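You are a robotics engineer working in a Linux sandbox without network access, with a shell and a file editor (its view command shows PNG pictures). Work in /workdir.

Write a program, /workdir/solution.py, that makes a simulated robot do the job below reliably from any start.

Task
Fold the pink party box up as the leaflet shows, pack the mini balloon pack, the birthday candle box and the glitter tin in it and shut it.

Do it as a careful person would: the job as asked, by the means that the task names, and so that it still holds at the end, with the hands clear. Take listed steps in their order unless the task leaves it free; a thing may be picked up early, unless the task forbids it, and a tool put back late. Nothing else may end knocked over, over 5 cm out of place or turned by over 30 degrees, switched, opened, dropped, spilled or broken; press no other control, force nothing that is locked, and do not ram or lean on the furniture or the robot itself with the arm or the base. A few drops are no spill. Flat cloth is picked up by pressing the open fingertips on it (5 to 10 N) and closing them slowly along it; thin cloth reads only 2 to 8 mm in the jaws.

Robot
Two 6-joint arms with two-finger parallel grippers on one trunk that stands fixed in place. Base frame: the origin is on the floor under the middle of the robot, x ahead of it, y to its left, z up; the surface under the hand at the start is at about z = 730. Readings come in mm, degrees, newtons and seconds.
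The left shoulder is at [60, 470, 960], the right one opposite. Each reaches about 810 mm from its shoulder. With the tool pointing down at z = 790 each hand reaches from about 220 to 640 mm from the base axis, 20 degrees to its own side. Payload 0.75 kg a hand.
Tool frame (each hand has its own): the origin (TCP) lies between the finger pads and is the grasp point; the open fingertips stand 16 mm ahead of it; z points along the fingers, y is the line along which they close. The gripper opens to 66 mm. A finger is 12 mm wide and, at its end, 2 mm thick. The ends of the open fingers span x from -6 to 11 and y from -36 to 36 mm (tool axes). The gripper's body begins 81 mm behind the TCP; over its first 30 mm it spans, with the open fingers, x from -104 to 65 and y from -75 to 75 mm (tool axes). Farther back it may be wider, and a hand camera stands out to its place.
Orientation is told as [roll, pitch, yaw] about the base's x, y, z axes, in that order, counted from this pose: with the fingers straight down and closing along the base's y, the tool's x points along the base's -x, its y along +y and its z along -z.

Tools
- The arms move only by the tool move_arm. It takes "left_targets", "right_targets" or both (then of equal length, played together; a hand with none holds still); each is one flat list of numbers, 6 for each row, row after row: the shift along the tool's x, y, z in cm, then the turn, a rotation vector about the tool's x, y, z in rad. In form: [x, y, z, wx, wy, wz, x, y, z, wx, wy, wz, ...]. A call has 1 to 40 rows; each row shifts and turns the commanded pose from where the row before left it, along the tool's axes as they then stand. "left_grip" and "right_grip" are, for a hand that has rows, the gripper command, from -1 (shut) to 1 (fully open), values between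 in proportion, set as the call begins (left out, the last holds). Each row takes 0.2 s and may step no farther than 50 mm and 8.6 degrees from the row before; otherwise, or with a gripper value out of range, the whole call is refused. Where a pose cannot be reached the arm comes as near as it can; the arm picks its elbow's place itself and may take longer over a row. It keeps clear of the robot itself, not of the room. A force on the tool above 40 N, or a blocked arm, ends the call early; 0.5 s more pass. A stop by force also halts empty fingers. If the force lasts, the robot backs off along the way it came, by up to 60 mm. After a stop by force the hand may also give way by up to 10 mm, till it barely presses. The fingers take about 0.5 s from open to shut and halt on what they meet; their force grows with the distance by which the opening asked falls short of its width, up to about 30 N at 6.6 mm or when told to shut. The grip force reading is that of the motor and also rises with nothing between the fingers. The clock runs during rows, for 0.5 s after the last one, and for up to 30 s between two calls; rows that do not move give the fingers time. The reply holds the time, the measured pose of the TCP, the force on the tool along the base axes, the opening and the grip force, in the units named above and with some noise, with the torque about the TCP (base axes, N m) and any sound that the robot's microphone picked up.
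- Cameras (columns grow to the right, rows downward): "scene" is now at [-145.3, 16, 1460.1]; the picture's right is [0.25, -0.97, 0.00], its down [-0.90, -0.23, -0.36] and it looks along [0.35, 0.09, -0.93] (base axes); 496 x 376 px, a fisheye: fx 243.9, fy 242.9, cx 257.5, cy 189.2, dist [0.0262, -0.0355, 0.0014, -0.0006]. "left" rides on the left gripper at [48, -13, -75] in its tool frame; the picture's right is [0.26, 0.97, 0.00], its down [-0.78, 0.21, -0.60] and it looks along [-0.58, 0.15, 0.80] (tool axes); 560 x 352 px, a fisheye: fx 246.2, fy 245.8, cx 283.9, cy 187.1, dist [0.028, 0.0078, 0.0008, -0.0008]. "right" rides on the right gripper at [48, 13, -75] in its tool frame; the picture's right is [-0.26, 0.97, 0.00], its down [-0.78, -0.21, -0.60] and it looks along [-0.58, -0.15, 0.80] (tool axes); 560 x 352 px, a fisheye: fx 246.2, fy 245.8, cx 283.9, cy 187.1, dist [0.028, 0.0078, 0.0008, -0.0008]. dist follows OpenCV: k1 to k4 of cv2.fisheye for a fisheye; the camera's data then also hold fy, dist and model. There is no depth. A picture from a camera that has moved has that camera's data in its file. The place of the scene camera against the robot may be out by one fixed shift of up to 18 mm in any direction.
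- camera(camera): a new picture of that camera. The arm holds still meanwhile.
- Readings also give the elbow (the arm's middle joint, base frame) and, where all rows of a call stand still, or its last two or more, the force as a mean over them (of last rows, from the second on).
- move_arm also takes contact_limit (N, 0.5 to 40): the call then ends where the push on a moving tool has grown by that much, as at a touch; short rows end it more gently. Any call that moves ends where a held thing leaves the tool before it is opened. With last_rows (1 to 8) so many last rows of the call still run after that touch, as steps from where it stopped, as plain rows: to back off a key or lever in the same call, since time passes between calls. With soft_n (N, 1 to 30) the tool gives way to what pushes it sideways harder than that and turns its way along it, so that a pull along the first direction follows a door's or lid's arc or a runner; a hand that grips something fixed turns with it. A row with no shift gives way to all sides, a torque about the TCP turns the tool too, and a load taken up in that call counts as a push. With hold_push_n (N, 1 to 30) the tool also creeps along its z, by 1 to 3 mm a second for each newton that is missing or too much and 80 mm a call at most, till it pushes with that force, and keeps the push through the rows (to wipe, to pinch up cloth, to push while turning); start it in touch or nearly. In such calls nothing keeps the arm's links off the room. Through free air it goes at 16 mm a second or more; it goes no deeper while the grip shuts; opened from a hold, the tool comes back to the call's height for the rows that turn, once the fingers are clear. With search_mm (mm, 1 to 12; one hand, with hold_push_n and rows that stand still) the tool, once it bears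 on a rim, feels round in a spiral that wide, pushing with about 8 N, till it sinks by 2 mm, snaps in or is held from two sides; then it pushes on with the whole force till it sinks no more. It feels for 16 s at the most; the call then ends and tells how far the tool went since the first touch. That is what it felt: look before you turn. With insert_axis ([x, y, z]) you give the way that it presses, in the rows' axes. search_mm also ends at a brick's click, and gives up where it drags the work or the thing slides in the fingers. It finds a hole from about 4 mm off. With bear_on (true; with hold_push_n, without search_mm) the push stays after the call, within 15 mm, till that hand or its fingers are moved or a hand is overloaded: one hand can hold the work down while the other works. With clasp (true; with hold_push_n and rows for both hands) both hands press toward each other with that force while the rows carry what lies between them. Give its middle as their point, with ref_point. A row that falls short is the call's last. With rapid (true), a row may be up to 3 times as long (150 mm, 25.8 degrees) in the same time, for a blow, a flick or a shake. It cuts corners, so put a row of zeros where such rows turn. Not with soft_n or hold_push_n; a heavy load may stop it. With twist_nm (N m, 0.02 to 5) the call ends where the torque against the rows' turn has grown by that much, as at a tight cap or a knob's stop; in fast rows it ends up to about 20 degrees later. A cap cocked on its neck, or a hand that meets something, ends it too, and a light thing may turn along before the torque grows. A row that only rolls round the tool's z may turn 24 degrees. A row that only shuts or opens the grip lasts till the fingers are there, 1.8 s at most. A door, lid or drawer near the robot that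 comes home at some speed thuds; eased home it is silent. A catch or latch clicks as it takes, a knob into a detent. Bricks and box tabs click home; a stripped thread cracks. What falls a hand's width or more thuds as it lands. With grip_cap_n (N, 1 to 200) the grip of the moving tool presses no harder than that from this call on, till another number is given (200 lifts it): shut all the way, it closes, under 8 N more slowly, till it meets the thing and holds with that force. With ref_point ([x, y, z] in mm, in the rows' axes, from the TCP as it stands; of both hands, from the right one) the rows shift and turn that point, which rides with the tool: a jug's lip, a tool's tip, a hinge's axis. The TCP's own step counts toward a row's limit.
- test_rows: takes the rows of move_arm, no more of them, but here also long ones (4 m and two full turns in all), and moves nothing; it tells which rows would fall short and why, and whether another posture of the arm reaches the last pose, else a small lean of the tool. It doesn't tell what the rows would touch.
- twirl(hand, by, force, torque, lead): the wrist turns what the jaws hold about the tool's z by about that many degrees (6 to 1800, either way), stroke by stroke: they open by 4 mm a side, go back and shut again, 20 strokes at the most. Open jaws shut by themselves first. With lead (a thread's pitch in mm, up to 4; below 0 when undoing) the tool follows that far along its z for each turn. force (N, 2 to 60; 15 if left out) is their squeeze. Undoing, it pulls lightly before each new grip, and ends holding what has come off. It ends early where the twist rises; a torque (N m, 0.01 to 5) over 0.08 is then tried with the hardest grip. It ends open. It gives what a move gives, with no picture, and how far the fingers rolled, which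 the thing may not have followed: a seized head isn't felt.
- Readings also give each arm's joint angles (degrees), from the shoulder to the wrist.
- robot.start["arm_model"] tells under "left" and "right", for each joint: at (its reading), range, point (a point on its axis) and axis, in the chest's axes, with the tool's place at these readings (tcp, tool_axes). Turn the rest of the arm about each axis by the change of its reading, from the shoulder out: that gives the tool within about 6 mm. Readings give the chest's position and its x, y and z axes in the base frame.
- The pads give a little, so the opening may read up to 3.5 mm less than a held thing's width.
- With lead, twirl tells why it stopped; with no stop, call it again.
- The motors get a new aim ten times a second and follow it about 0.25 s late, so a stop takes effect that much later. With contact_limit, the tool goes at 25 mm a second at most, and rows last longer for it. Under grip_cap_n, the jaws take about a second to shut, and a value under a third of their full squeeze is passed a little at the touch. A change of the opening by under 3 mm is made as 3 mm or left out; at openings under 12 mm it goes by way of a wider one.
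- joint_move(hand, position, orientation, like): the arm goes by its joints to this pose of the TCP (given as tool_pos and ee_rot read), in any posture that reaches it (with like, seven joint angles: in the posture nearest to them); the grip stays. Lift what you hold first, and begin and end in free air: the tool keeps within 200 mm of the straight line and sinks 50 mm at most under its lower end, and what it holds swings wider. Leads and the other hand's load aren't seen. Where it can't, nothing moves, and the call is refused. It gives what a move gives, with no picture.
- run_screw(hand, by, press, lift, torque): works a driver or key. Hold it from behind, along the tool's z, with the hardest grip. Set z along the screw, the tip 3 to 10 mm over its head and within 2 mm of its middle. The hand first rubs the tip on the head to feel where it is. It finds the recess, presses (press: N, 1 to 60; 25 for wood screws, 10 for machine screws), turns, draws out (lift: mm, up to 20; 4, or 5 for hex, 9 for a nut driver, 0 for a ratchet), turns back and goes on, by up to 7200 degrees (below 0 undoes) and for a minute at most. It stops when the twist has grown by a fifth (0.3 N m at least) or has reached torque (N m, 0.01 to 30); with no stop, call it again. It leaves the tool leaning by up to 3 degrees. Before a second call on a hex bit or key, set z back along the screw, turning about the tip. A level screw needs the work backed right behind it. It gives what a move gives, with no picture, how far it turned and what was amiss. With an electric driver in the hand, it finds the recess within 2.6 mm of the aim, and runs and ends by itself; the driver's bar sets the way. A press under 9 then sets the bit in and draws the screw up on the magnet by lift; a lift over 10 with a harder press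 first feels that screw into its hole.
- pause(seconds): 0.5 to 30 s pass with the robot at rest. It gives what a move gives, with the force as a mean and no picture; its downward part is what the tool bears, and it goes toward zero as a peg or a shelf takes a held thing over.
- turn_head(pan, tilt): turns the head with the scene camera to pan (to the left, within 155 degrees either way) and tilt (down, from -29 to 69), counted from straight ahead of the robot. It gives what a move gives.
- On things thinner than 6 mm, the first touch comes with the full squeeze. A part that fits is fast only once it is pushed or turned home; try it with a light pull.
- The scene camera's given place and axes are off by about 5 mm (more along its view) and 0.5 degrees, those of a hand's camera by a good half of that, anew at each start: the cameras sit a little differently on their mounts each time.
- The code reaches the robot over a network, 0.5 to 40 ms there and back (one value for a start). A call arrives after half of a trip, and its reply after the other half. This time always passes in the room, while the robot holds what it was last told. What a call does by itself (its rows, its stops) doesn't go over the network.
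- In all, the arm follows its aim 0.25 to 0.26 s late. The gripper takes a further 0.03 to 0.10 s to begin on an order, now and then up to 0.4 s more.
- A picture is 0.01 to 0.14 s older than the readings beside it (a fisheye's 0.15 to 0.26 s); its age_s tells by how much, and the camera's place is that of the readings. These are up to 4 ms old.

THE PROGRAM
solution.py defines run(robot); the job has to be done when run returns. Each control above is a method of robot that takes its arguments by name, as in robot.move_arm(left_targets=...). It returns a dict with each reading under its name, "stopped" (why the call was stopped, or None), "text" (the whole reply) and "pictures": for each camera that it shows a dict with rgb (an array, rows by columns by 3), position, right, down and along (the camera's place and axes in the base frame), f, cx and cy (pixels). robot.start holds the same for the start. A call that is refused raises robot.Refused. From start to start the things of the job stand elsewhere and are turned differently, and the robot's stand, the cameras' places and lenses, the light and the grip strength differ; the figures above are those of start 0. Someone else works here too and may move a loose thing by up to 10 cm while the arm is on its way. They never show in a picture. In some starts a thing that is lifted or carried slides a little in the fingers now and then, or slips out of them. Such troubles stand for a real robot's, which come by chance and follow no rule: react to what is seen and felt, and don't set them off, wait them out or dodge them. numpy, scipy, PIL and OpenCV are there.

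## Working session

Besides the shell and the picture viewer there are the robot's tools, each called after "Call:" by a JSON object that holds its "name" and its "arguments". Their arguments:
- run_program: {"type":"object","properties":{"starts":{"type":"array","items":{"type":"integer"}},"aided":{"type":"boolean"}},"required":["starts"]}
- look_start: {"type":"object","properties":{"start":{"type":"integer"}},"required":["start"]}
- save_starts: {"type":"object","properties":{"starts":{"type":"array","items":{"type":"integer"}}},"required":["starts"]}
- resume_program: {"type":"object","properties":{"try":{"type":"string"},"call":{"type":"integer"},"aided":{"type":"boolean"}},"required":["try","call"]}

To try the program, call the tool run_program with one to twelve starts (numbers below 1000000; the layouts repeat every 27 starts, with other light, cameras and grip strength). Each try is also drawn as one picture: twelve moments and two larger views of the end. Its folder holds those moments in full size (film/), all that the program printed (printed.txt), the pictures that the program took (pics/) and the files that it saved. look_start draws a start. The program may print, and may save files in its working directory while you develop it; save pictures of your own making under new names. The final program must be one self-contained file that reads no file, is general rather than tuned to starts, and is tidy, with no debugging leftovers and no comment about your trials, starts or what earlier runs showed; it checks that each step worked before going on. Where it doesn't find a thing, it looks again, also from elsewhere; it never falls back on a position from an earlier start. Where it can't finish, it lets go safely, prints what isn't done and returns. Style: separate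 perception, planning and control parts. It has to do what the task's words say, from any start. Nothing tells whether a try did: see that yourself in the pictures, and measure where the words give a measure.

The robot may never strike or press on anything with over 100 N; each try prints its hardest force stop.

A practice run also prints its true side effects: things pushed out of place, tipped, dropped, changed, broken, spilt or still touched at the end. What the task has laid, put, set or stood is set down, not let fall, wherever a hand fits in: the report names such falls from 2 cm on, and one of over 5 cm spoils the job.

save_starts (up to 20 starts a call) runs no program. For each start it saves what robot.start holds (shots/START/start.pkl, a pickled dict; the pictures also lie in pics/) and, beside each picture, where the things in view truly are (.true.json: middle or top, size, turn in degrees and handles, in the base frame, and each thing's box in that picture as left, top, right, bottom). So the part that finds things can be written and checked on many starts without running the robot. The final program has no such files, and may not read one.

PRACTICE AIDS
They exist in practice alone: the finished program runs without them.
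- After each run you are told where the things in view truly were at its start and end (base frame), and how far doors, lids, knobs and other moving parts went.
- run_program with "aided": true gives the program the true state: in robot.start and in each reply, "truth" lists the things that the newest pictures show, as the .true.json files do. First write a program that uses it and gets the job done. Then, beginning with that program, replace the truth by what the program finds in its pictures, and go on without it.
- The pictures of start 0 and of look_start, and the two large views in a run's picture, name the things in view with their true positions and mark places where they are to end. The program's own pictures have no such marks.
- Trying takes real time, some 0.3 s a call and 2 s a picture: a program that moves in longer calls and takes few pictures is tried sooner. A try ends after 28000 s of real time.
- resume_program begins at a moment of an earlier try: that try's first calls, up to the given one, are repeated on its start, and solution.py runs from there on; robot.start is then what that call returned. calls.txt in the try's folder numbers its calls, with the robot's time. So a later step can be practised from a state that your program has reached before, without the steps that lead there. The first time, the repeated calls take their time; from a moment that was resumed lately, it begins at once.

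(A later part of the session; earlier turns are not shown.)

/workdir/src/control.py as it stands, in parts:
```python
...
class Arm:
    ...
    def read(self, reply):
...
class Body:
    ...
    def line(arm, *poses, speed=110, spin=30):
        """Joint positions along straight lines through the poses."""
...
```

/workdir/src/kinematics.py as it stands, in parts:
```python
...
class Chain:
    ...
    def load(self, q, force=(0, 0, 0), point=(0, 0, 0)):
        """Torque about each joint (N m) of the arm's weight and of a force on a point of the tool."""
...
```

View /workdir/v/balloon104.png

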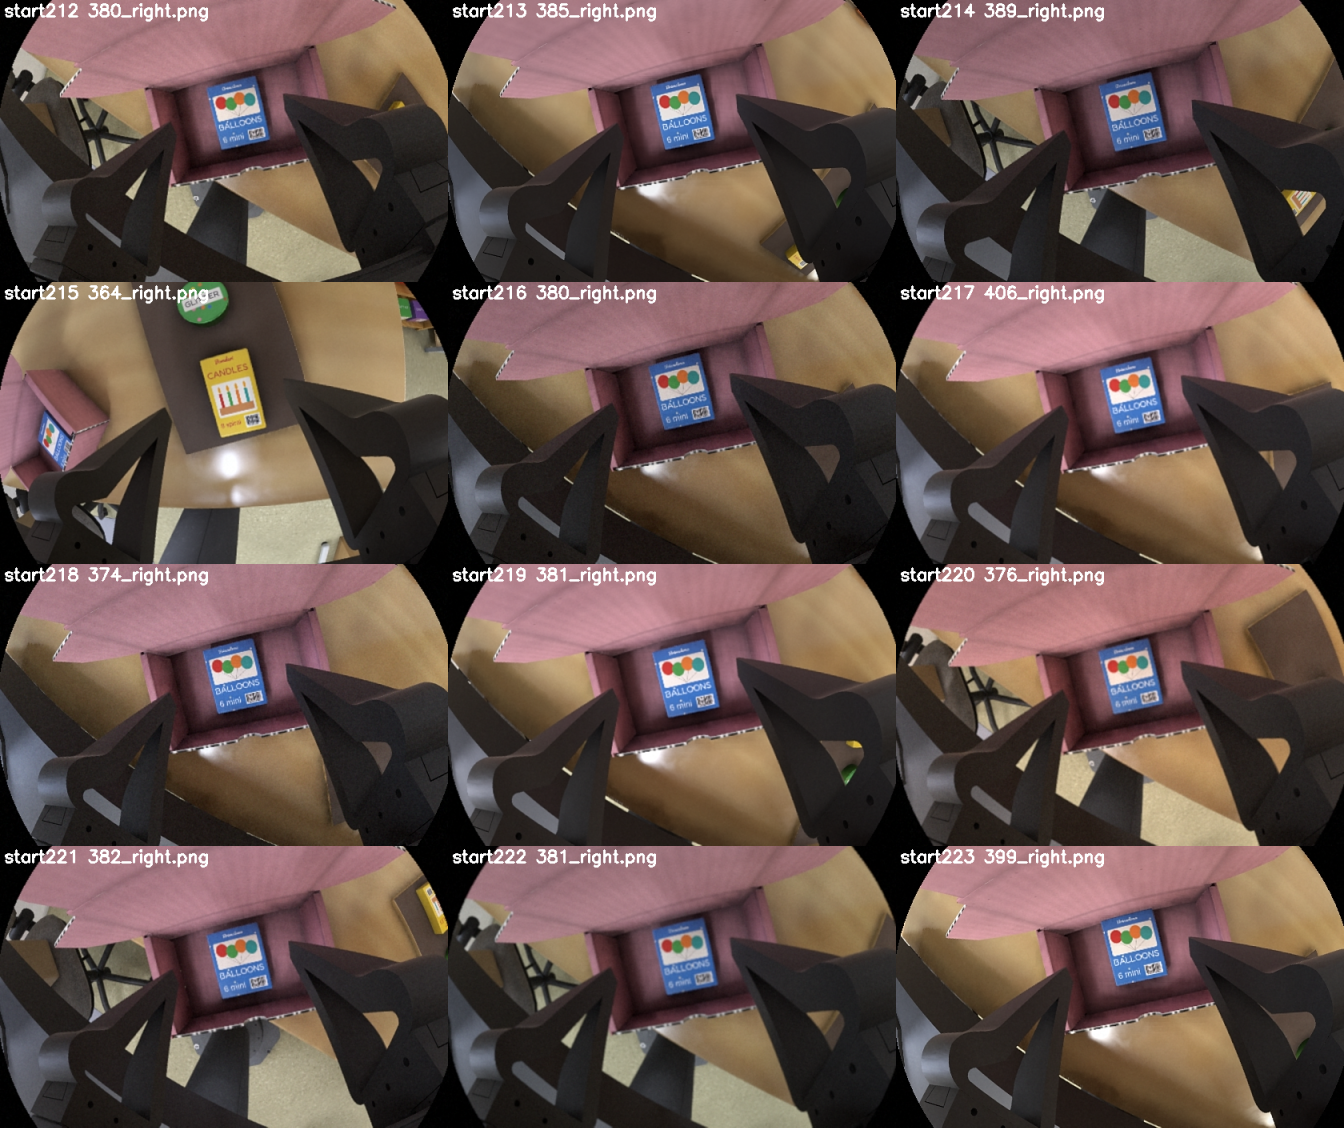

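View /workdir/v/ends104.png

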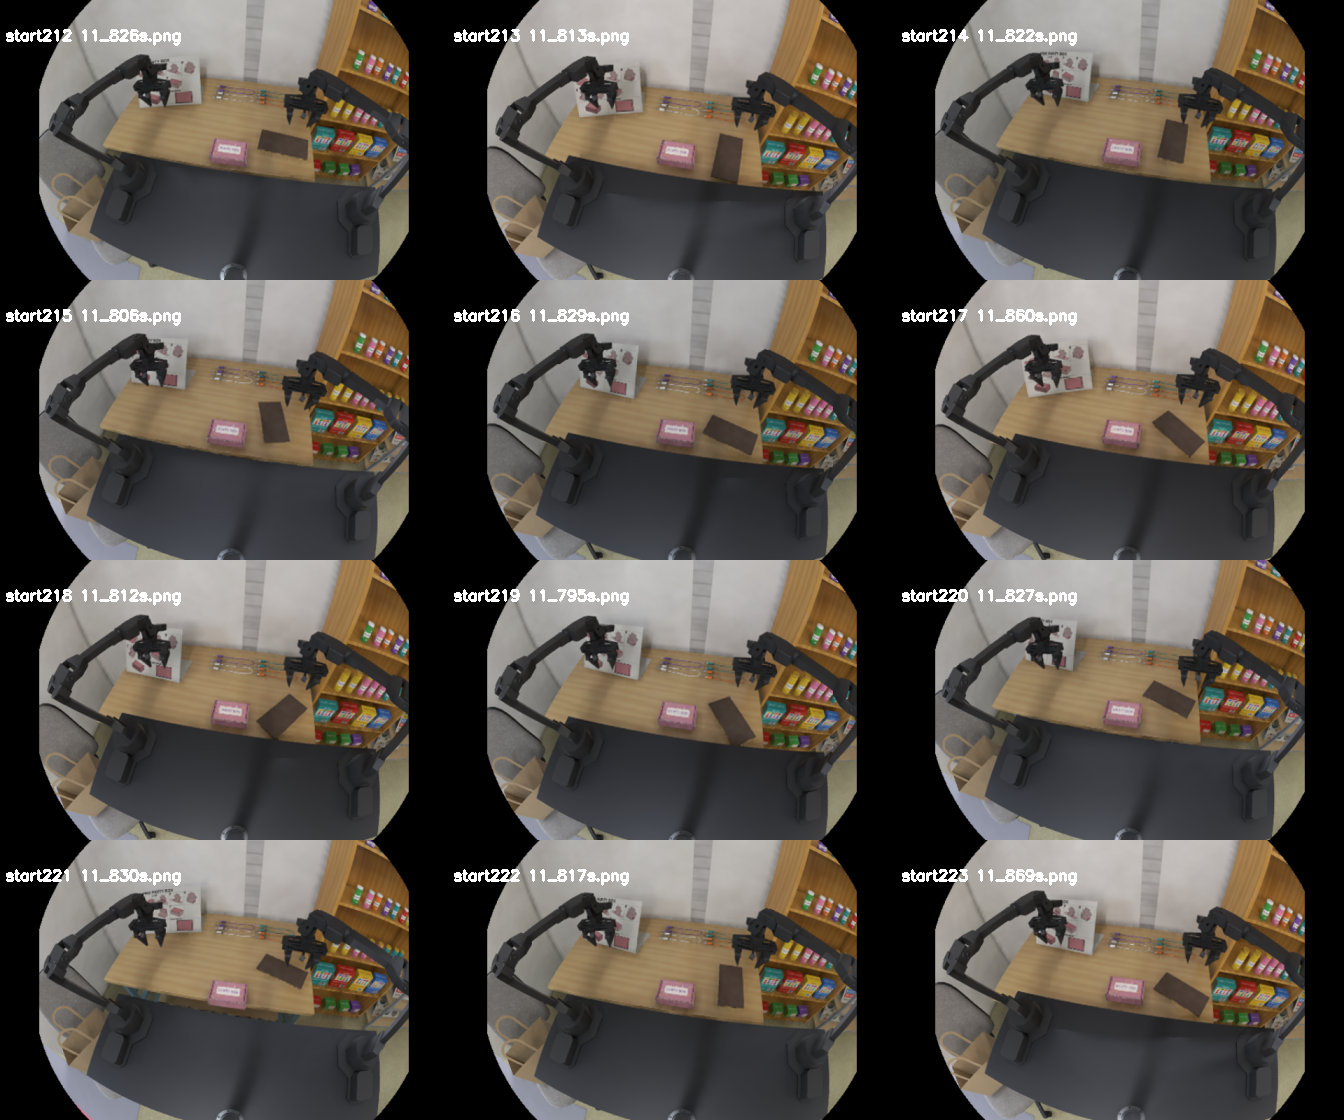

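View /workdir/runs/104_start221/film.png

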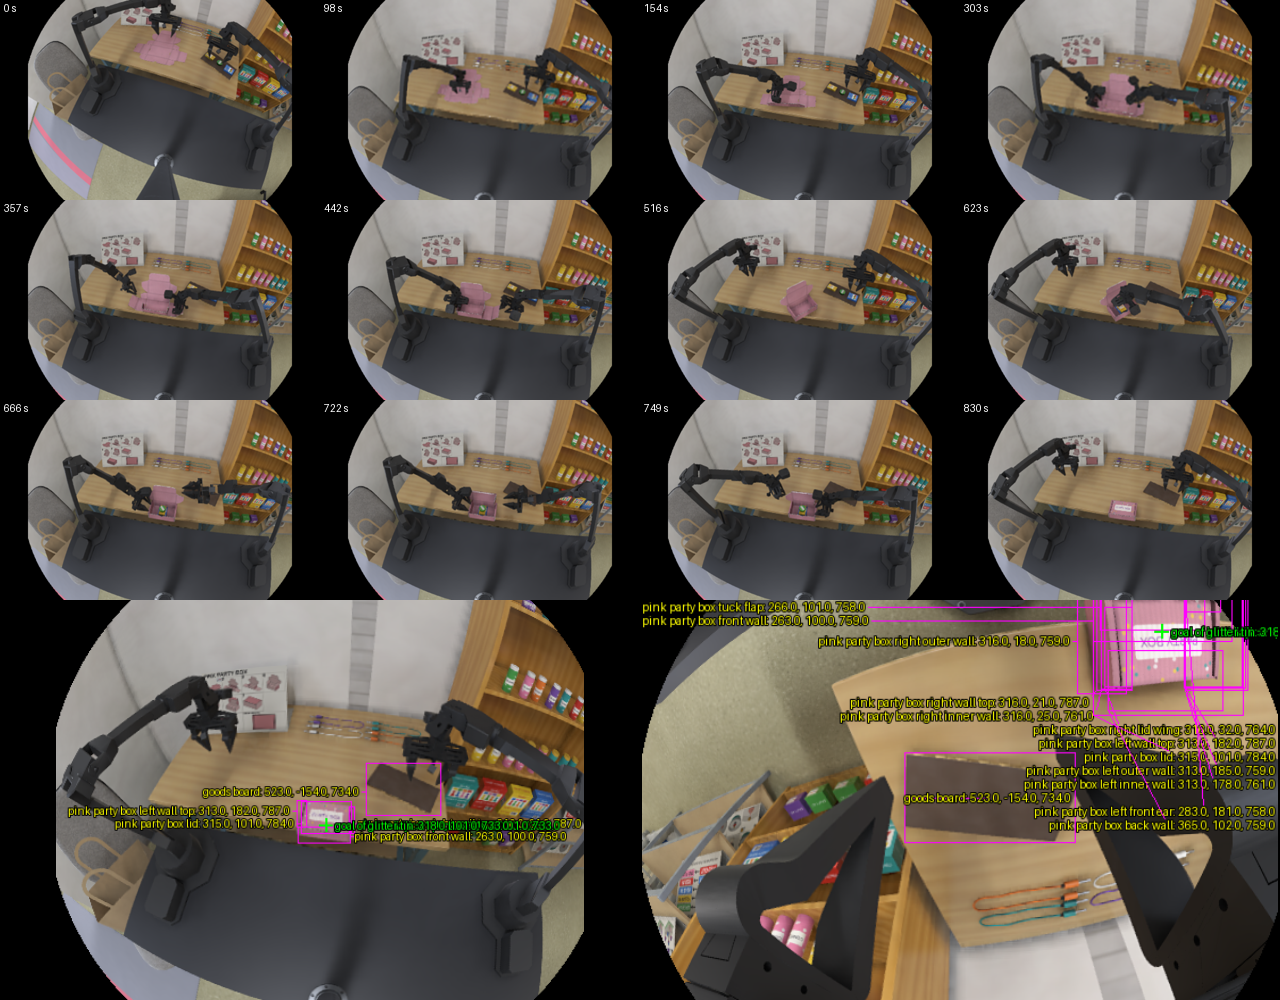

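```bash
cd /workdir && md5sum solution.py runs/104_start2*/solution.py | awk '{print $1}' | sort | uniq -c; grep -nE "open\(|np\.load|pickle|imwrite|imread|truth|start ?[0-9]+" solution.py; python3 -m py_compile solution.py && echo compiles; wc -l solution.py
```

```text
     13 7c82e4542edf36209e52a4cbdce568a5
compiles
2030 solution.py
```

```bash
cd /workdir && ls runs/104_start221/pics | tail -12; python3 - <<'EOF'
import cv2,glob,json,numpy as np
fs=sorted(glob.glob('/workdir/runs/104_start221/pics/*.png'))
tiles=[]
for f in fs[-6:]:
    a=cv2.imread(f); a=cv2.resize(a,(672,int(672*a.shape[0]/a.shape[1])))
    a=cv2.copyMakeBorder(a,0,max(0,510-a.shape[0]),0,0,cv2.BORDER_CONSTANT)[:510]
    cv2.putText(a,f.split('/')[-1],(5,20),0,.7,(255,255,255),2); tiles.append(a)
cv2.imwrite('/workdir/v/edge221.png',np.vstack([np.hstack(tiles[i:i+2]) for i in (0,2,4)]))
j=fs[-1].replace('.png','.json')
try: print(open(j).read()[:600])
except Exception as e: print(e)
EOF
```

```text
522_left.json
522_left.png
525_scene.json
525_scene.png
527_left.json
527_left.png
540_scene.json
540_scene.png
542_left.json
542_left.png
544_right.json
544_right.png
{"position": [294.5, -113.7, 911.0], "right": [-0.9911, 0.1039, 0.0834], "down": [0.1148, 0.3485, 0.9303], "along": [0.0676, 0.9316, -0.3572], "f": 246.2, "cx": 283.9, "cy": 187.1, "fy": 245.8, "dist": [0.028, 0.0078, 0.0008, -0.0008], "model": "fisheye", "age_s": 0.198}
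```

View /workdir/v/edge221.png

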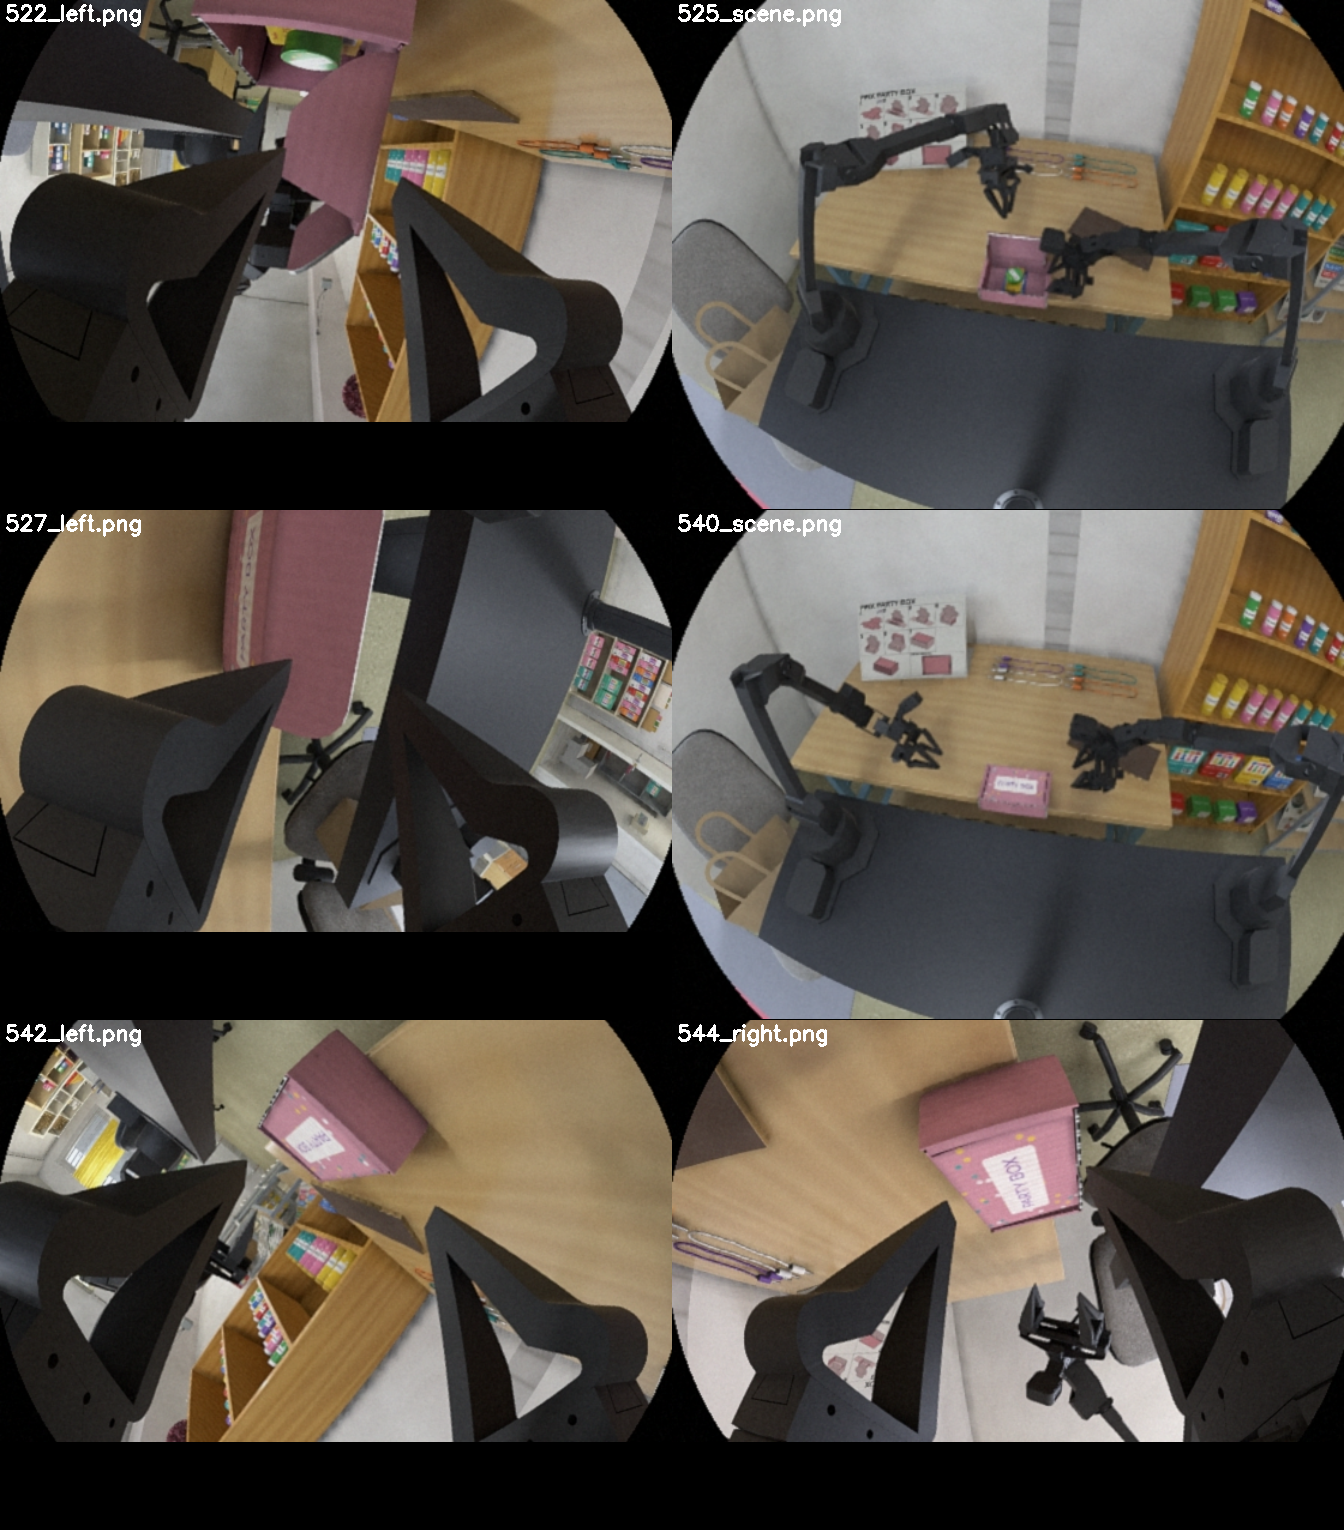

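```bash
cd /workdir; echo ----; grep -n -i -E "table.?s? edge|overhang|brink" solution.py; echo ----; sed -n 1,140p solution.py
```

```text
----
1497:        overhang = max(0, PANELS["front wall"].length * np.cos(np.radians(self.box.angles["front wall"])) - 24)
1498:        self.approach(arm, lambda box: raised(pose(-overhang * box.frame[:3, 0]) @ wall_grip(box, 85), 70), OPENING)
1500:        wide = pose(-overhang * self.box.frame[:3, 0]) @ grip
----
"""Folds the party box as its leaflet shows, packs the three goods in it and shuts it.

The parts, in this order: geometry and models of the arm and the box; perception (the box and the goods in the
pictures); planning (free ways and hand poses); control (from hand poses to the robot's rows); the job's steps.
"""

from contextlib import contextmanager, suppress
from functools import partial

import cv2
import numpy as np
from scipy.optimize import least_squares
from scipy.spatial import cKDTree
from scipy.spatial.transform import Rotation

# ---------------------------------------------------------------------------
# Geometry. Lengths are in mm, angles in degrees, poses are 4 x 4 matrices.
# ---------------------------------------------------------------------------

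X, Y, Z = np.eye(3)
FINGERS_DOWN = np.diag([-1.0, 1.0, -1.0])


class Trouble(Exception):
    """A step did not work out."""


def unit(v):
    v = np.asarray(v, float)
    return v / (np.linalg.norm(v, axis=-1, keepdims=True) + 1e-12)


def turn(axis, angle):
    x, y, z = unit(axis)
    k = np.array([[0, -z, y], [z, 0, -x], [-y, x, 0]])
    a = np.radians(angle)
    return np.eye(3) + np.sin(a) * k + (1 - np.cos(a)) * k @ k


def from_rotvec(v):
    return turn(v, np.linalg.norm(v))


def to_rotvec(r):
    return np.degrees(cv2.Rodrigues(np.ascontiguousarray(r))[0].ravel())


def pose(position=(0, 0, 0), rotation=None):
    t = np.eye(4)
    t[:3, 3] = position
    if rotation is not None:
        t[:3, :3] = rotation
    return t


def inverse(t):
    return pose(-t[:3, :3].T @ t[:3, 3], t[:3, :3].T)


def apply(t, points):
    return np.asarray(points, float) @ t[:3, :3].T + t[:3, 3]


def hinge(point, axis, angle):
    r = turn(axis, angle)
    return pose(np.asarray(point, float) - r @ point, r)


def raised(hand, height):
    return pose(height * Z) @ hand


def backed(hand, distance):
    return hand @ pose(-distance * Z)


def blend(a, b, f):
    r = a[:3, :3] @ from_rotvec(f * to_rotvec(a[:3, :3].T @ b[:3, :3]))
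    return pose(a[:3, 3] + f * (b[:3, 3] - a[:3, 3]), r)


def gap_between(a, b):
    """Distance and angle between two poses."""
    return (np.linalg.norm(a[:3, 3] - b[:3, 3]),
            np.linalg.norm(to_rotvec(a[:3, :3].T @ b[:3, :3])))


def from_rpy(rpy):
    return Rotation.from_euler("xyz", rpy, degrees=True).as_matrix() @ FINGERS_DOWN


def to_rpy(r):
    return Rotation.from_matrix(r @ FINGERS_DOWN).as_euler("xyz", degrees=True)


def wrap(angle, period=360.0):
    return (angle + period / 2) % period - period / 2


# ---------------------------------------------------------------------------
# Arm model
# ---------------------------------------------------------------------------

JOINTS = [0, 1, 3, 4, 5, 6]
LINK_MASS = (0.8, 0.32, 0.41, 0.12, 0.75)


class Chain:
    """The joints of one arm as the motors know them."""

    def __init__(self, start, side):
        model = start["arm_model"][side]
        chest = np.array(start["chest position"], float) * Z
        self.home = np.array(model["at"], float)[JOINTS]
        self.limits = np.array(model["range"], float)[JOINTS]
        self.points = np.array(model["point"], float)[JOINTS] + chest
        self.axes = unit(np.array(model["axis"], float)[JOINTS])
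        axes = Rotation.from_matrix(np.array(model["tool_axes"]).T).as_matrix()
        self.tool = pose(np.array(model["tcp"]) + chest, axes)
        self.cross = np.array([np.cross(np.eye(3), a) for a in self.axes])
        self.cross2 = self.cross @ self.cross

    def links(self, q):
        """Tool pose, joint points and joint axes."""
        a = np.radians(q - self.home)[:, None, None]
        turns = np.eye(3) + np.sin(a) * self.cross + (1 - np.cos(a)) * self.cross2
        r, t = np.eye(3), np.zeros(3)
        points, axes = np.empty((6, 3)), np.empty((6, 3))
        for i in range(6):
            points[i], axes[i] = r @ self.points[i] + t, r @ self.axes[i]
            r = r @ turns[i]
            t = points[i] - r @ self.points[i]
        return pose(t, r) @ self.tool, points, axes

    def forward(self, q):
        return self.links(q)[0]

    def solve(self, target, q):
        """Joint angles near q for a tool pose, or None."""
        q = np.array(q, float)
```

```bash
cd /workdir; ls shots | tr '\n' ' '; ls dev src
```

```text
0 1 10 11 12 13 14 15 16 17 18 19 2 20 21 22 23 24 25 26 3 4 5 6 7 8 9 dev:
__pycache__
balloon_sheet.py
base.py
build.py
cal1.py
cal2.py
cal3.py
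cal9.pkl
cam.py
clear.py
dragtest.py
drawstat.py
dry.py
dry2.py
dry3.py
e17.py
e20.py
e21.py
e22.py
edit.py
exp.py
fit0.py
flat.py
full.py
geo.py
goodtruth.py
inbox.py
inject.py
job.py
kin.py
log.pkl
margins.py
opt.py
over.py
p1.py
p10.py
p11.py
p2.py
p3.py
p4.py
p5.py
p6.py
p7.py
p8.py
p9.py
packed.py
pics.py
prims.py
rect.py
replay.py
rig.py
rollstat.py
scenario.txt
sheet.py
sheet2.py
sum.sh
surveys.pkl
surveysets.py
surveytest.py
swingcheck.py
t1.py
t10.py
t11.py
t12.py
t14.py
t15.py
t16.py
t17.py
t18.py
t19.py
t2.py
t20.py
t21.py
t22.py
t23.py
t24.py
t25.py
t26.py
t27.py
t28.py
t29.py
t3.py
t4.py
t5.py
t6.py
t7.py
t8.py
t9.py
tips.py
traced.py
v1.py
v2.py
v3.py
walltest.py
work.pkl

src:
__pycache__
box.py
control.py
geom.py
kinematics.py
plan.py
room.py
sight.py
steps.py
watch.py
```

```bash
cd /workdir && cat > dev/tableedge.py <<'EOF'
"""tableedge.py : top view of the table's near edge from each start's scene picture -> v/tableedge.png"""
import sys,glob,json,os,cv2,numpy as np
def top(f):
    c=json.load(open(f.replace('.png','.json'))); im=cv2.imread(f)
    xs=np.arange(420,100,-1.0); ys=np.arange(240,-40,-1.0)
    P=np.stack([*np.meshgrid(xs,ys,indexing='ij'),np.full((len(xs),len(ys)),730.)],-1).reshape(-1,3)-c['position']
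    p=P@np.array([c['right'],c['down'],c['along']]).T
    K=np.array([[c['f'],0,c['cx']],[0,c['fy'],c['cy']],[0,0,1.]])
    uv,_=cv2.fisheye.projectPoints(p.reshape(-1,1,3),np.zeros(3),np.zeros(3),K,np.array(c['dist'],float))
    uv=uv.reshape(len(xs),len(ys),2).astype(np.float32)
    t=cv2.remap(im,uv[...,0],uv[...,1],cv2.INTER_CUBIC)
    for x in (263,314): cv2.line(t,(0,420-x),(25,420-x),(0,255,0),1); cv2.line(t,(255,420-x),(280,420-x),(0,255,0),1)
    return t
tiles=[]
for d in sorted(glob.glob('runs/098_start*')+glob.glob('runs/104_start*')):
    f=sorted(glob.glob(d+'/pics/*scene.png'))[-1]
    t=top(f); s=int(d.split('start')[-1]); cv2.putText(t,'%d (%d)'%(s,s%27),(5,18),0,.55,(255,255,255),2); tiles.append(t)
while len(tiles)%6: tiles.append(0*tiles[0])
cv2.imwrite('v/tableedge.png',np.vstack([np.hstack(tiles[i:i+6]) for i in range(0,len(tiles),6)]))
tiles=[]
for s in range(27):
    f=sorted(glob.glob('shots/%d/pics/*scene.png'%s))[0]
    t=top(f); cv2.putText(t,str(s),(5,18),0,.55,(255,255,255),2); tiles.append(cv2.resize(t,None,fx=.8,fy=.8))
while len(tiles)%7: tiles.append(0*tiles[0])
cv2.imwrite('v/tableedge_shots.png',np.vstack([np.hstack(tiles[i:i+7]) for i in range(0,len(tiles),7)]))
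EOF
python3 dev/tableedge.py; ls -la v/tableedge*.png
```

```text
-rw-r--r-- 1 agent agent 1912990 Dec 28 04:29 v/tableedge.png
-rw-r--r-- 1 agent agent 1321518 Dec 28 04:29 v/tableedge_shots.png
```

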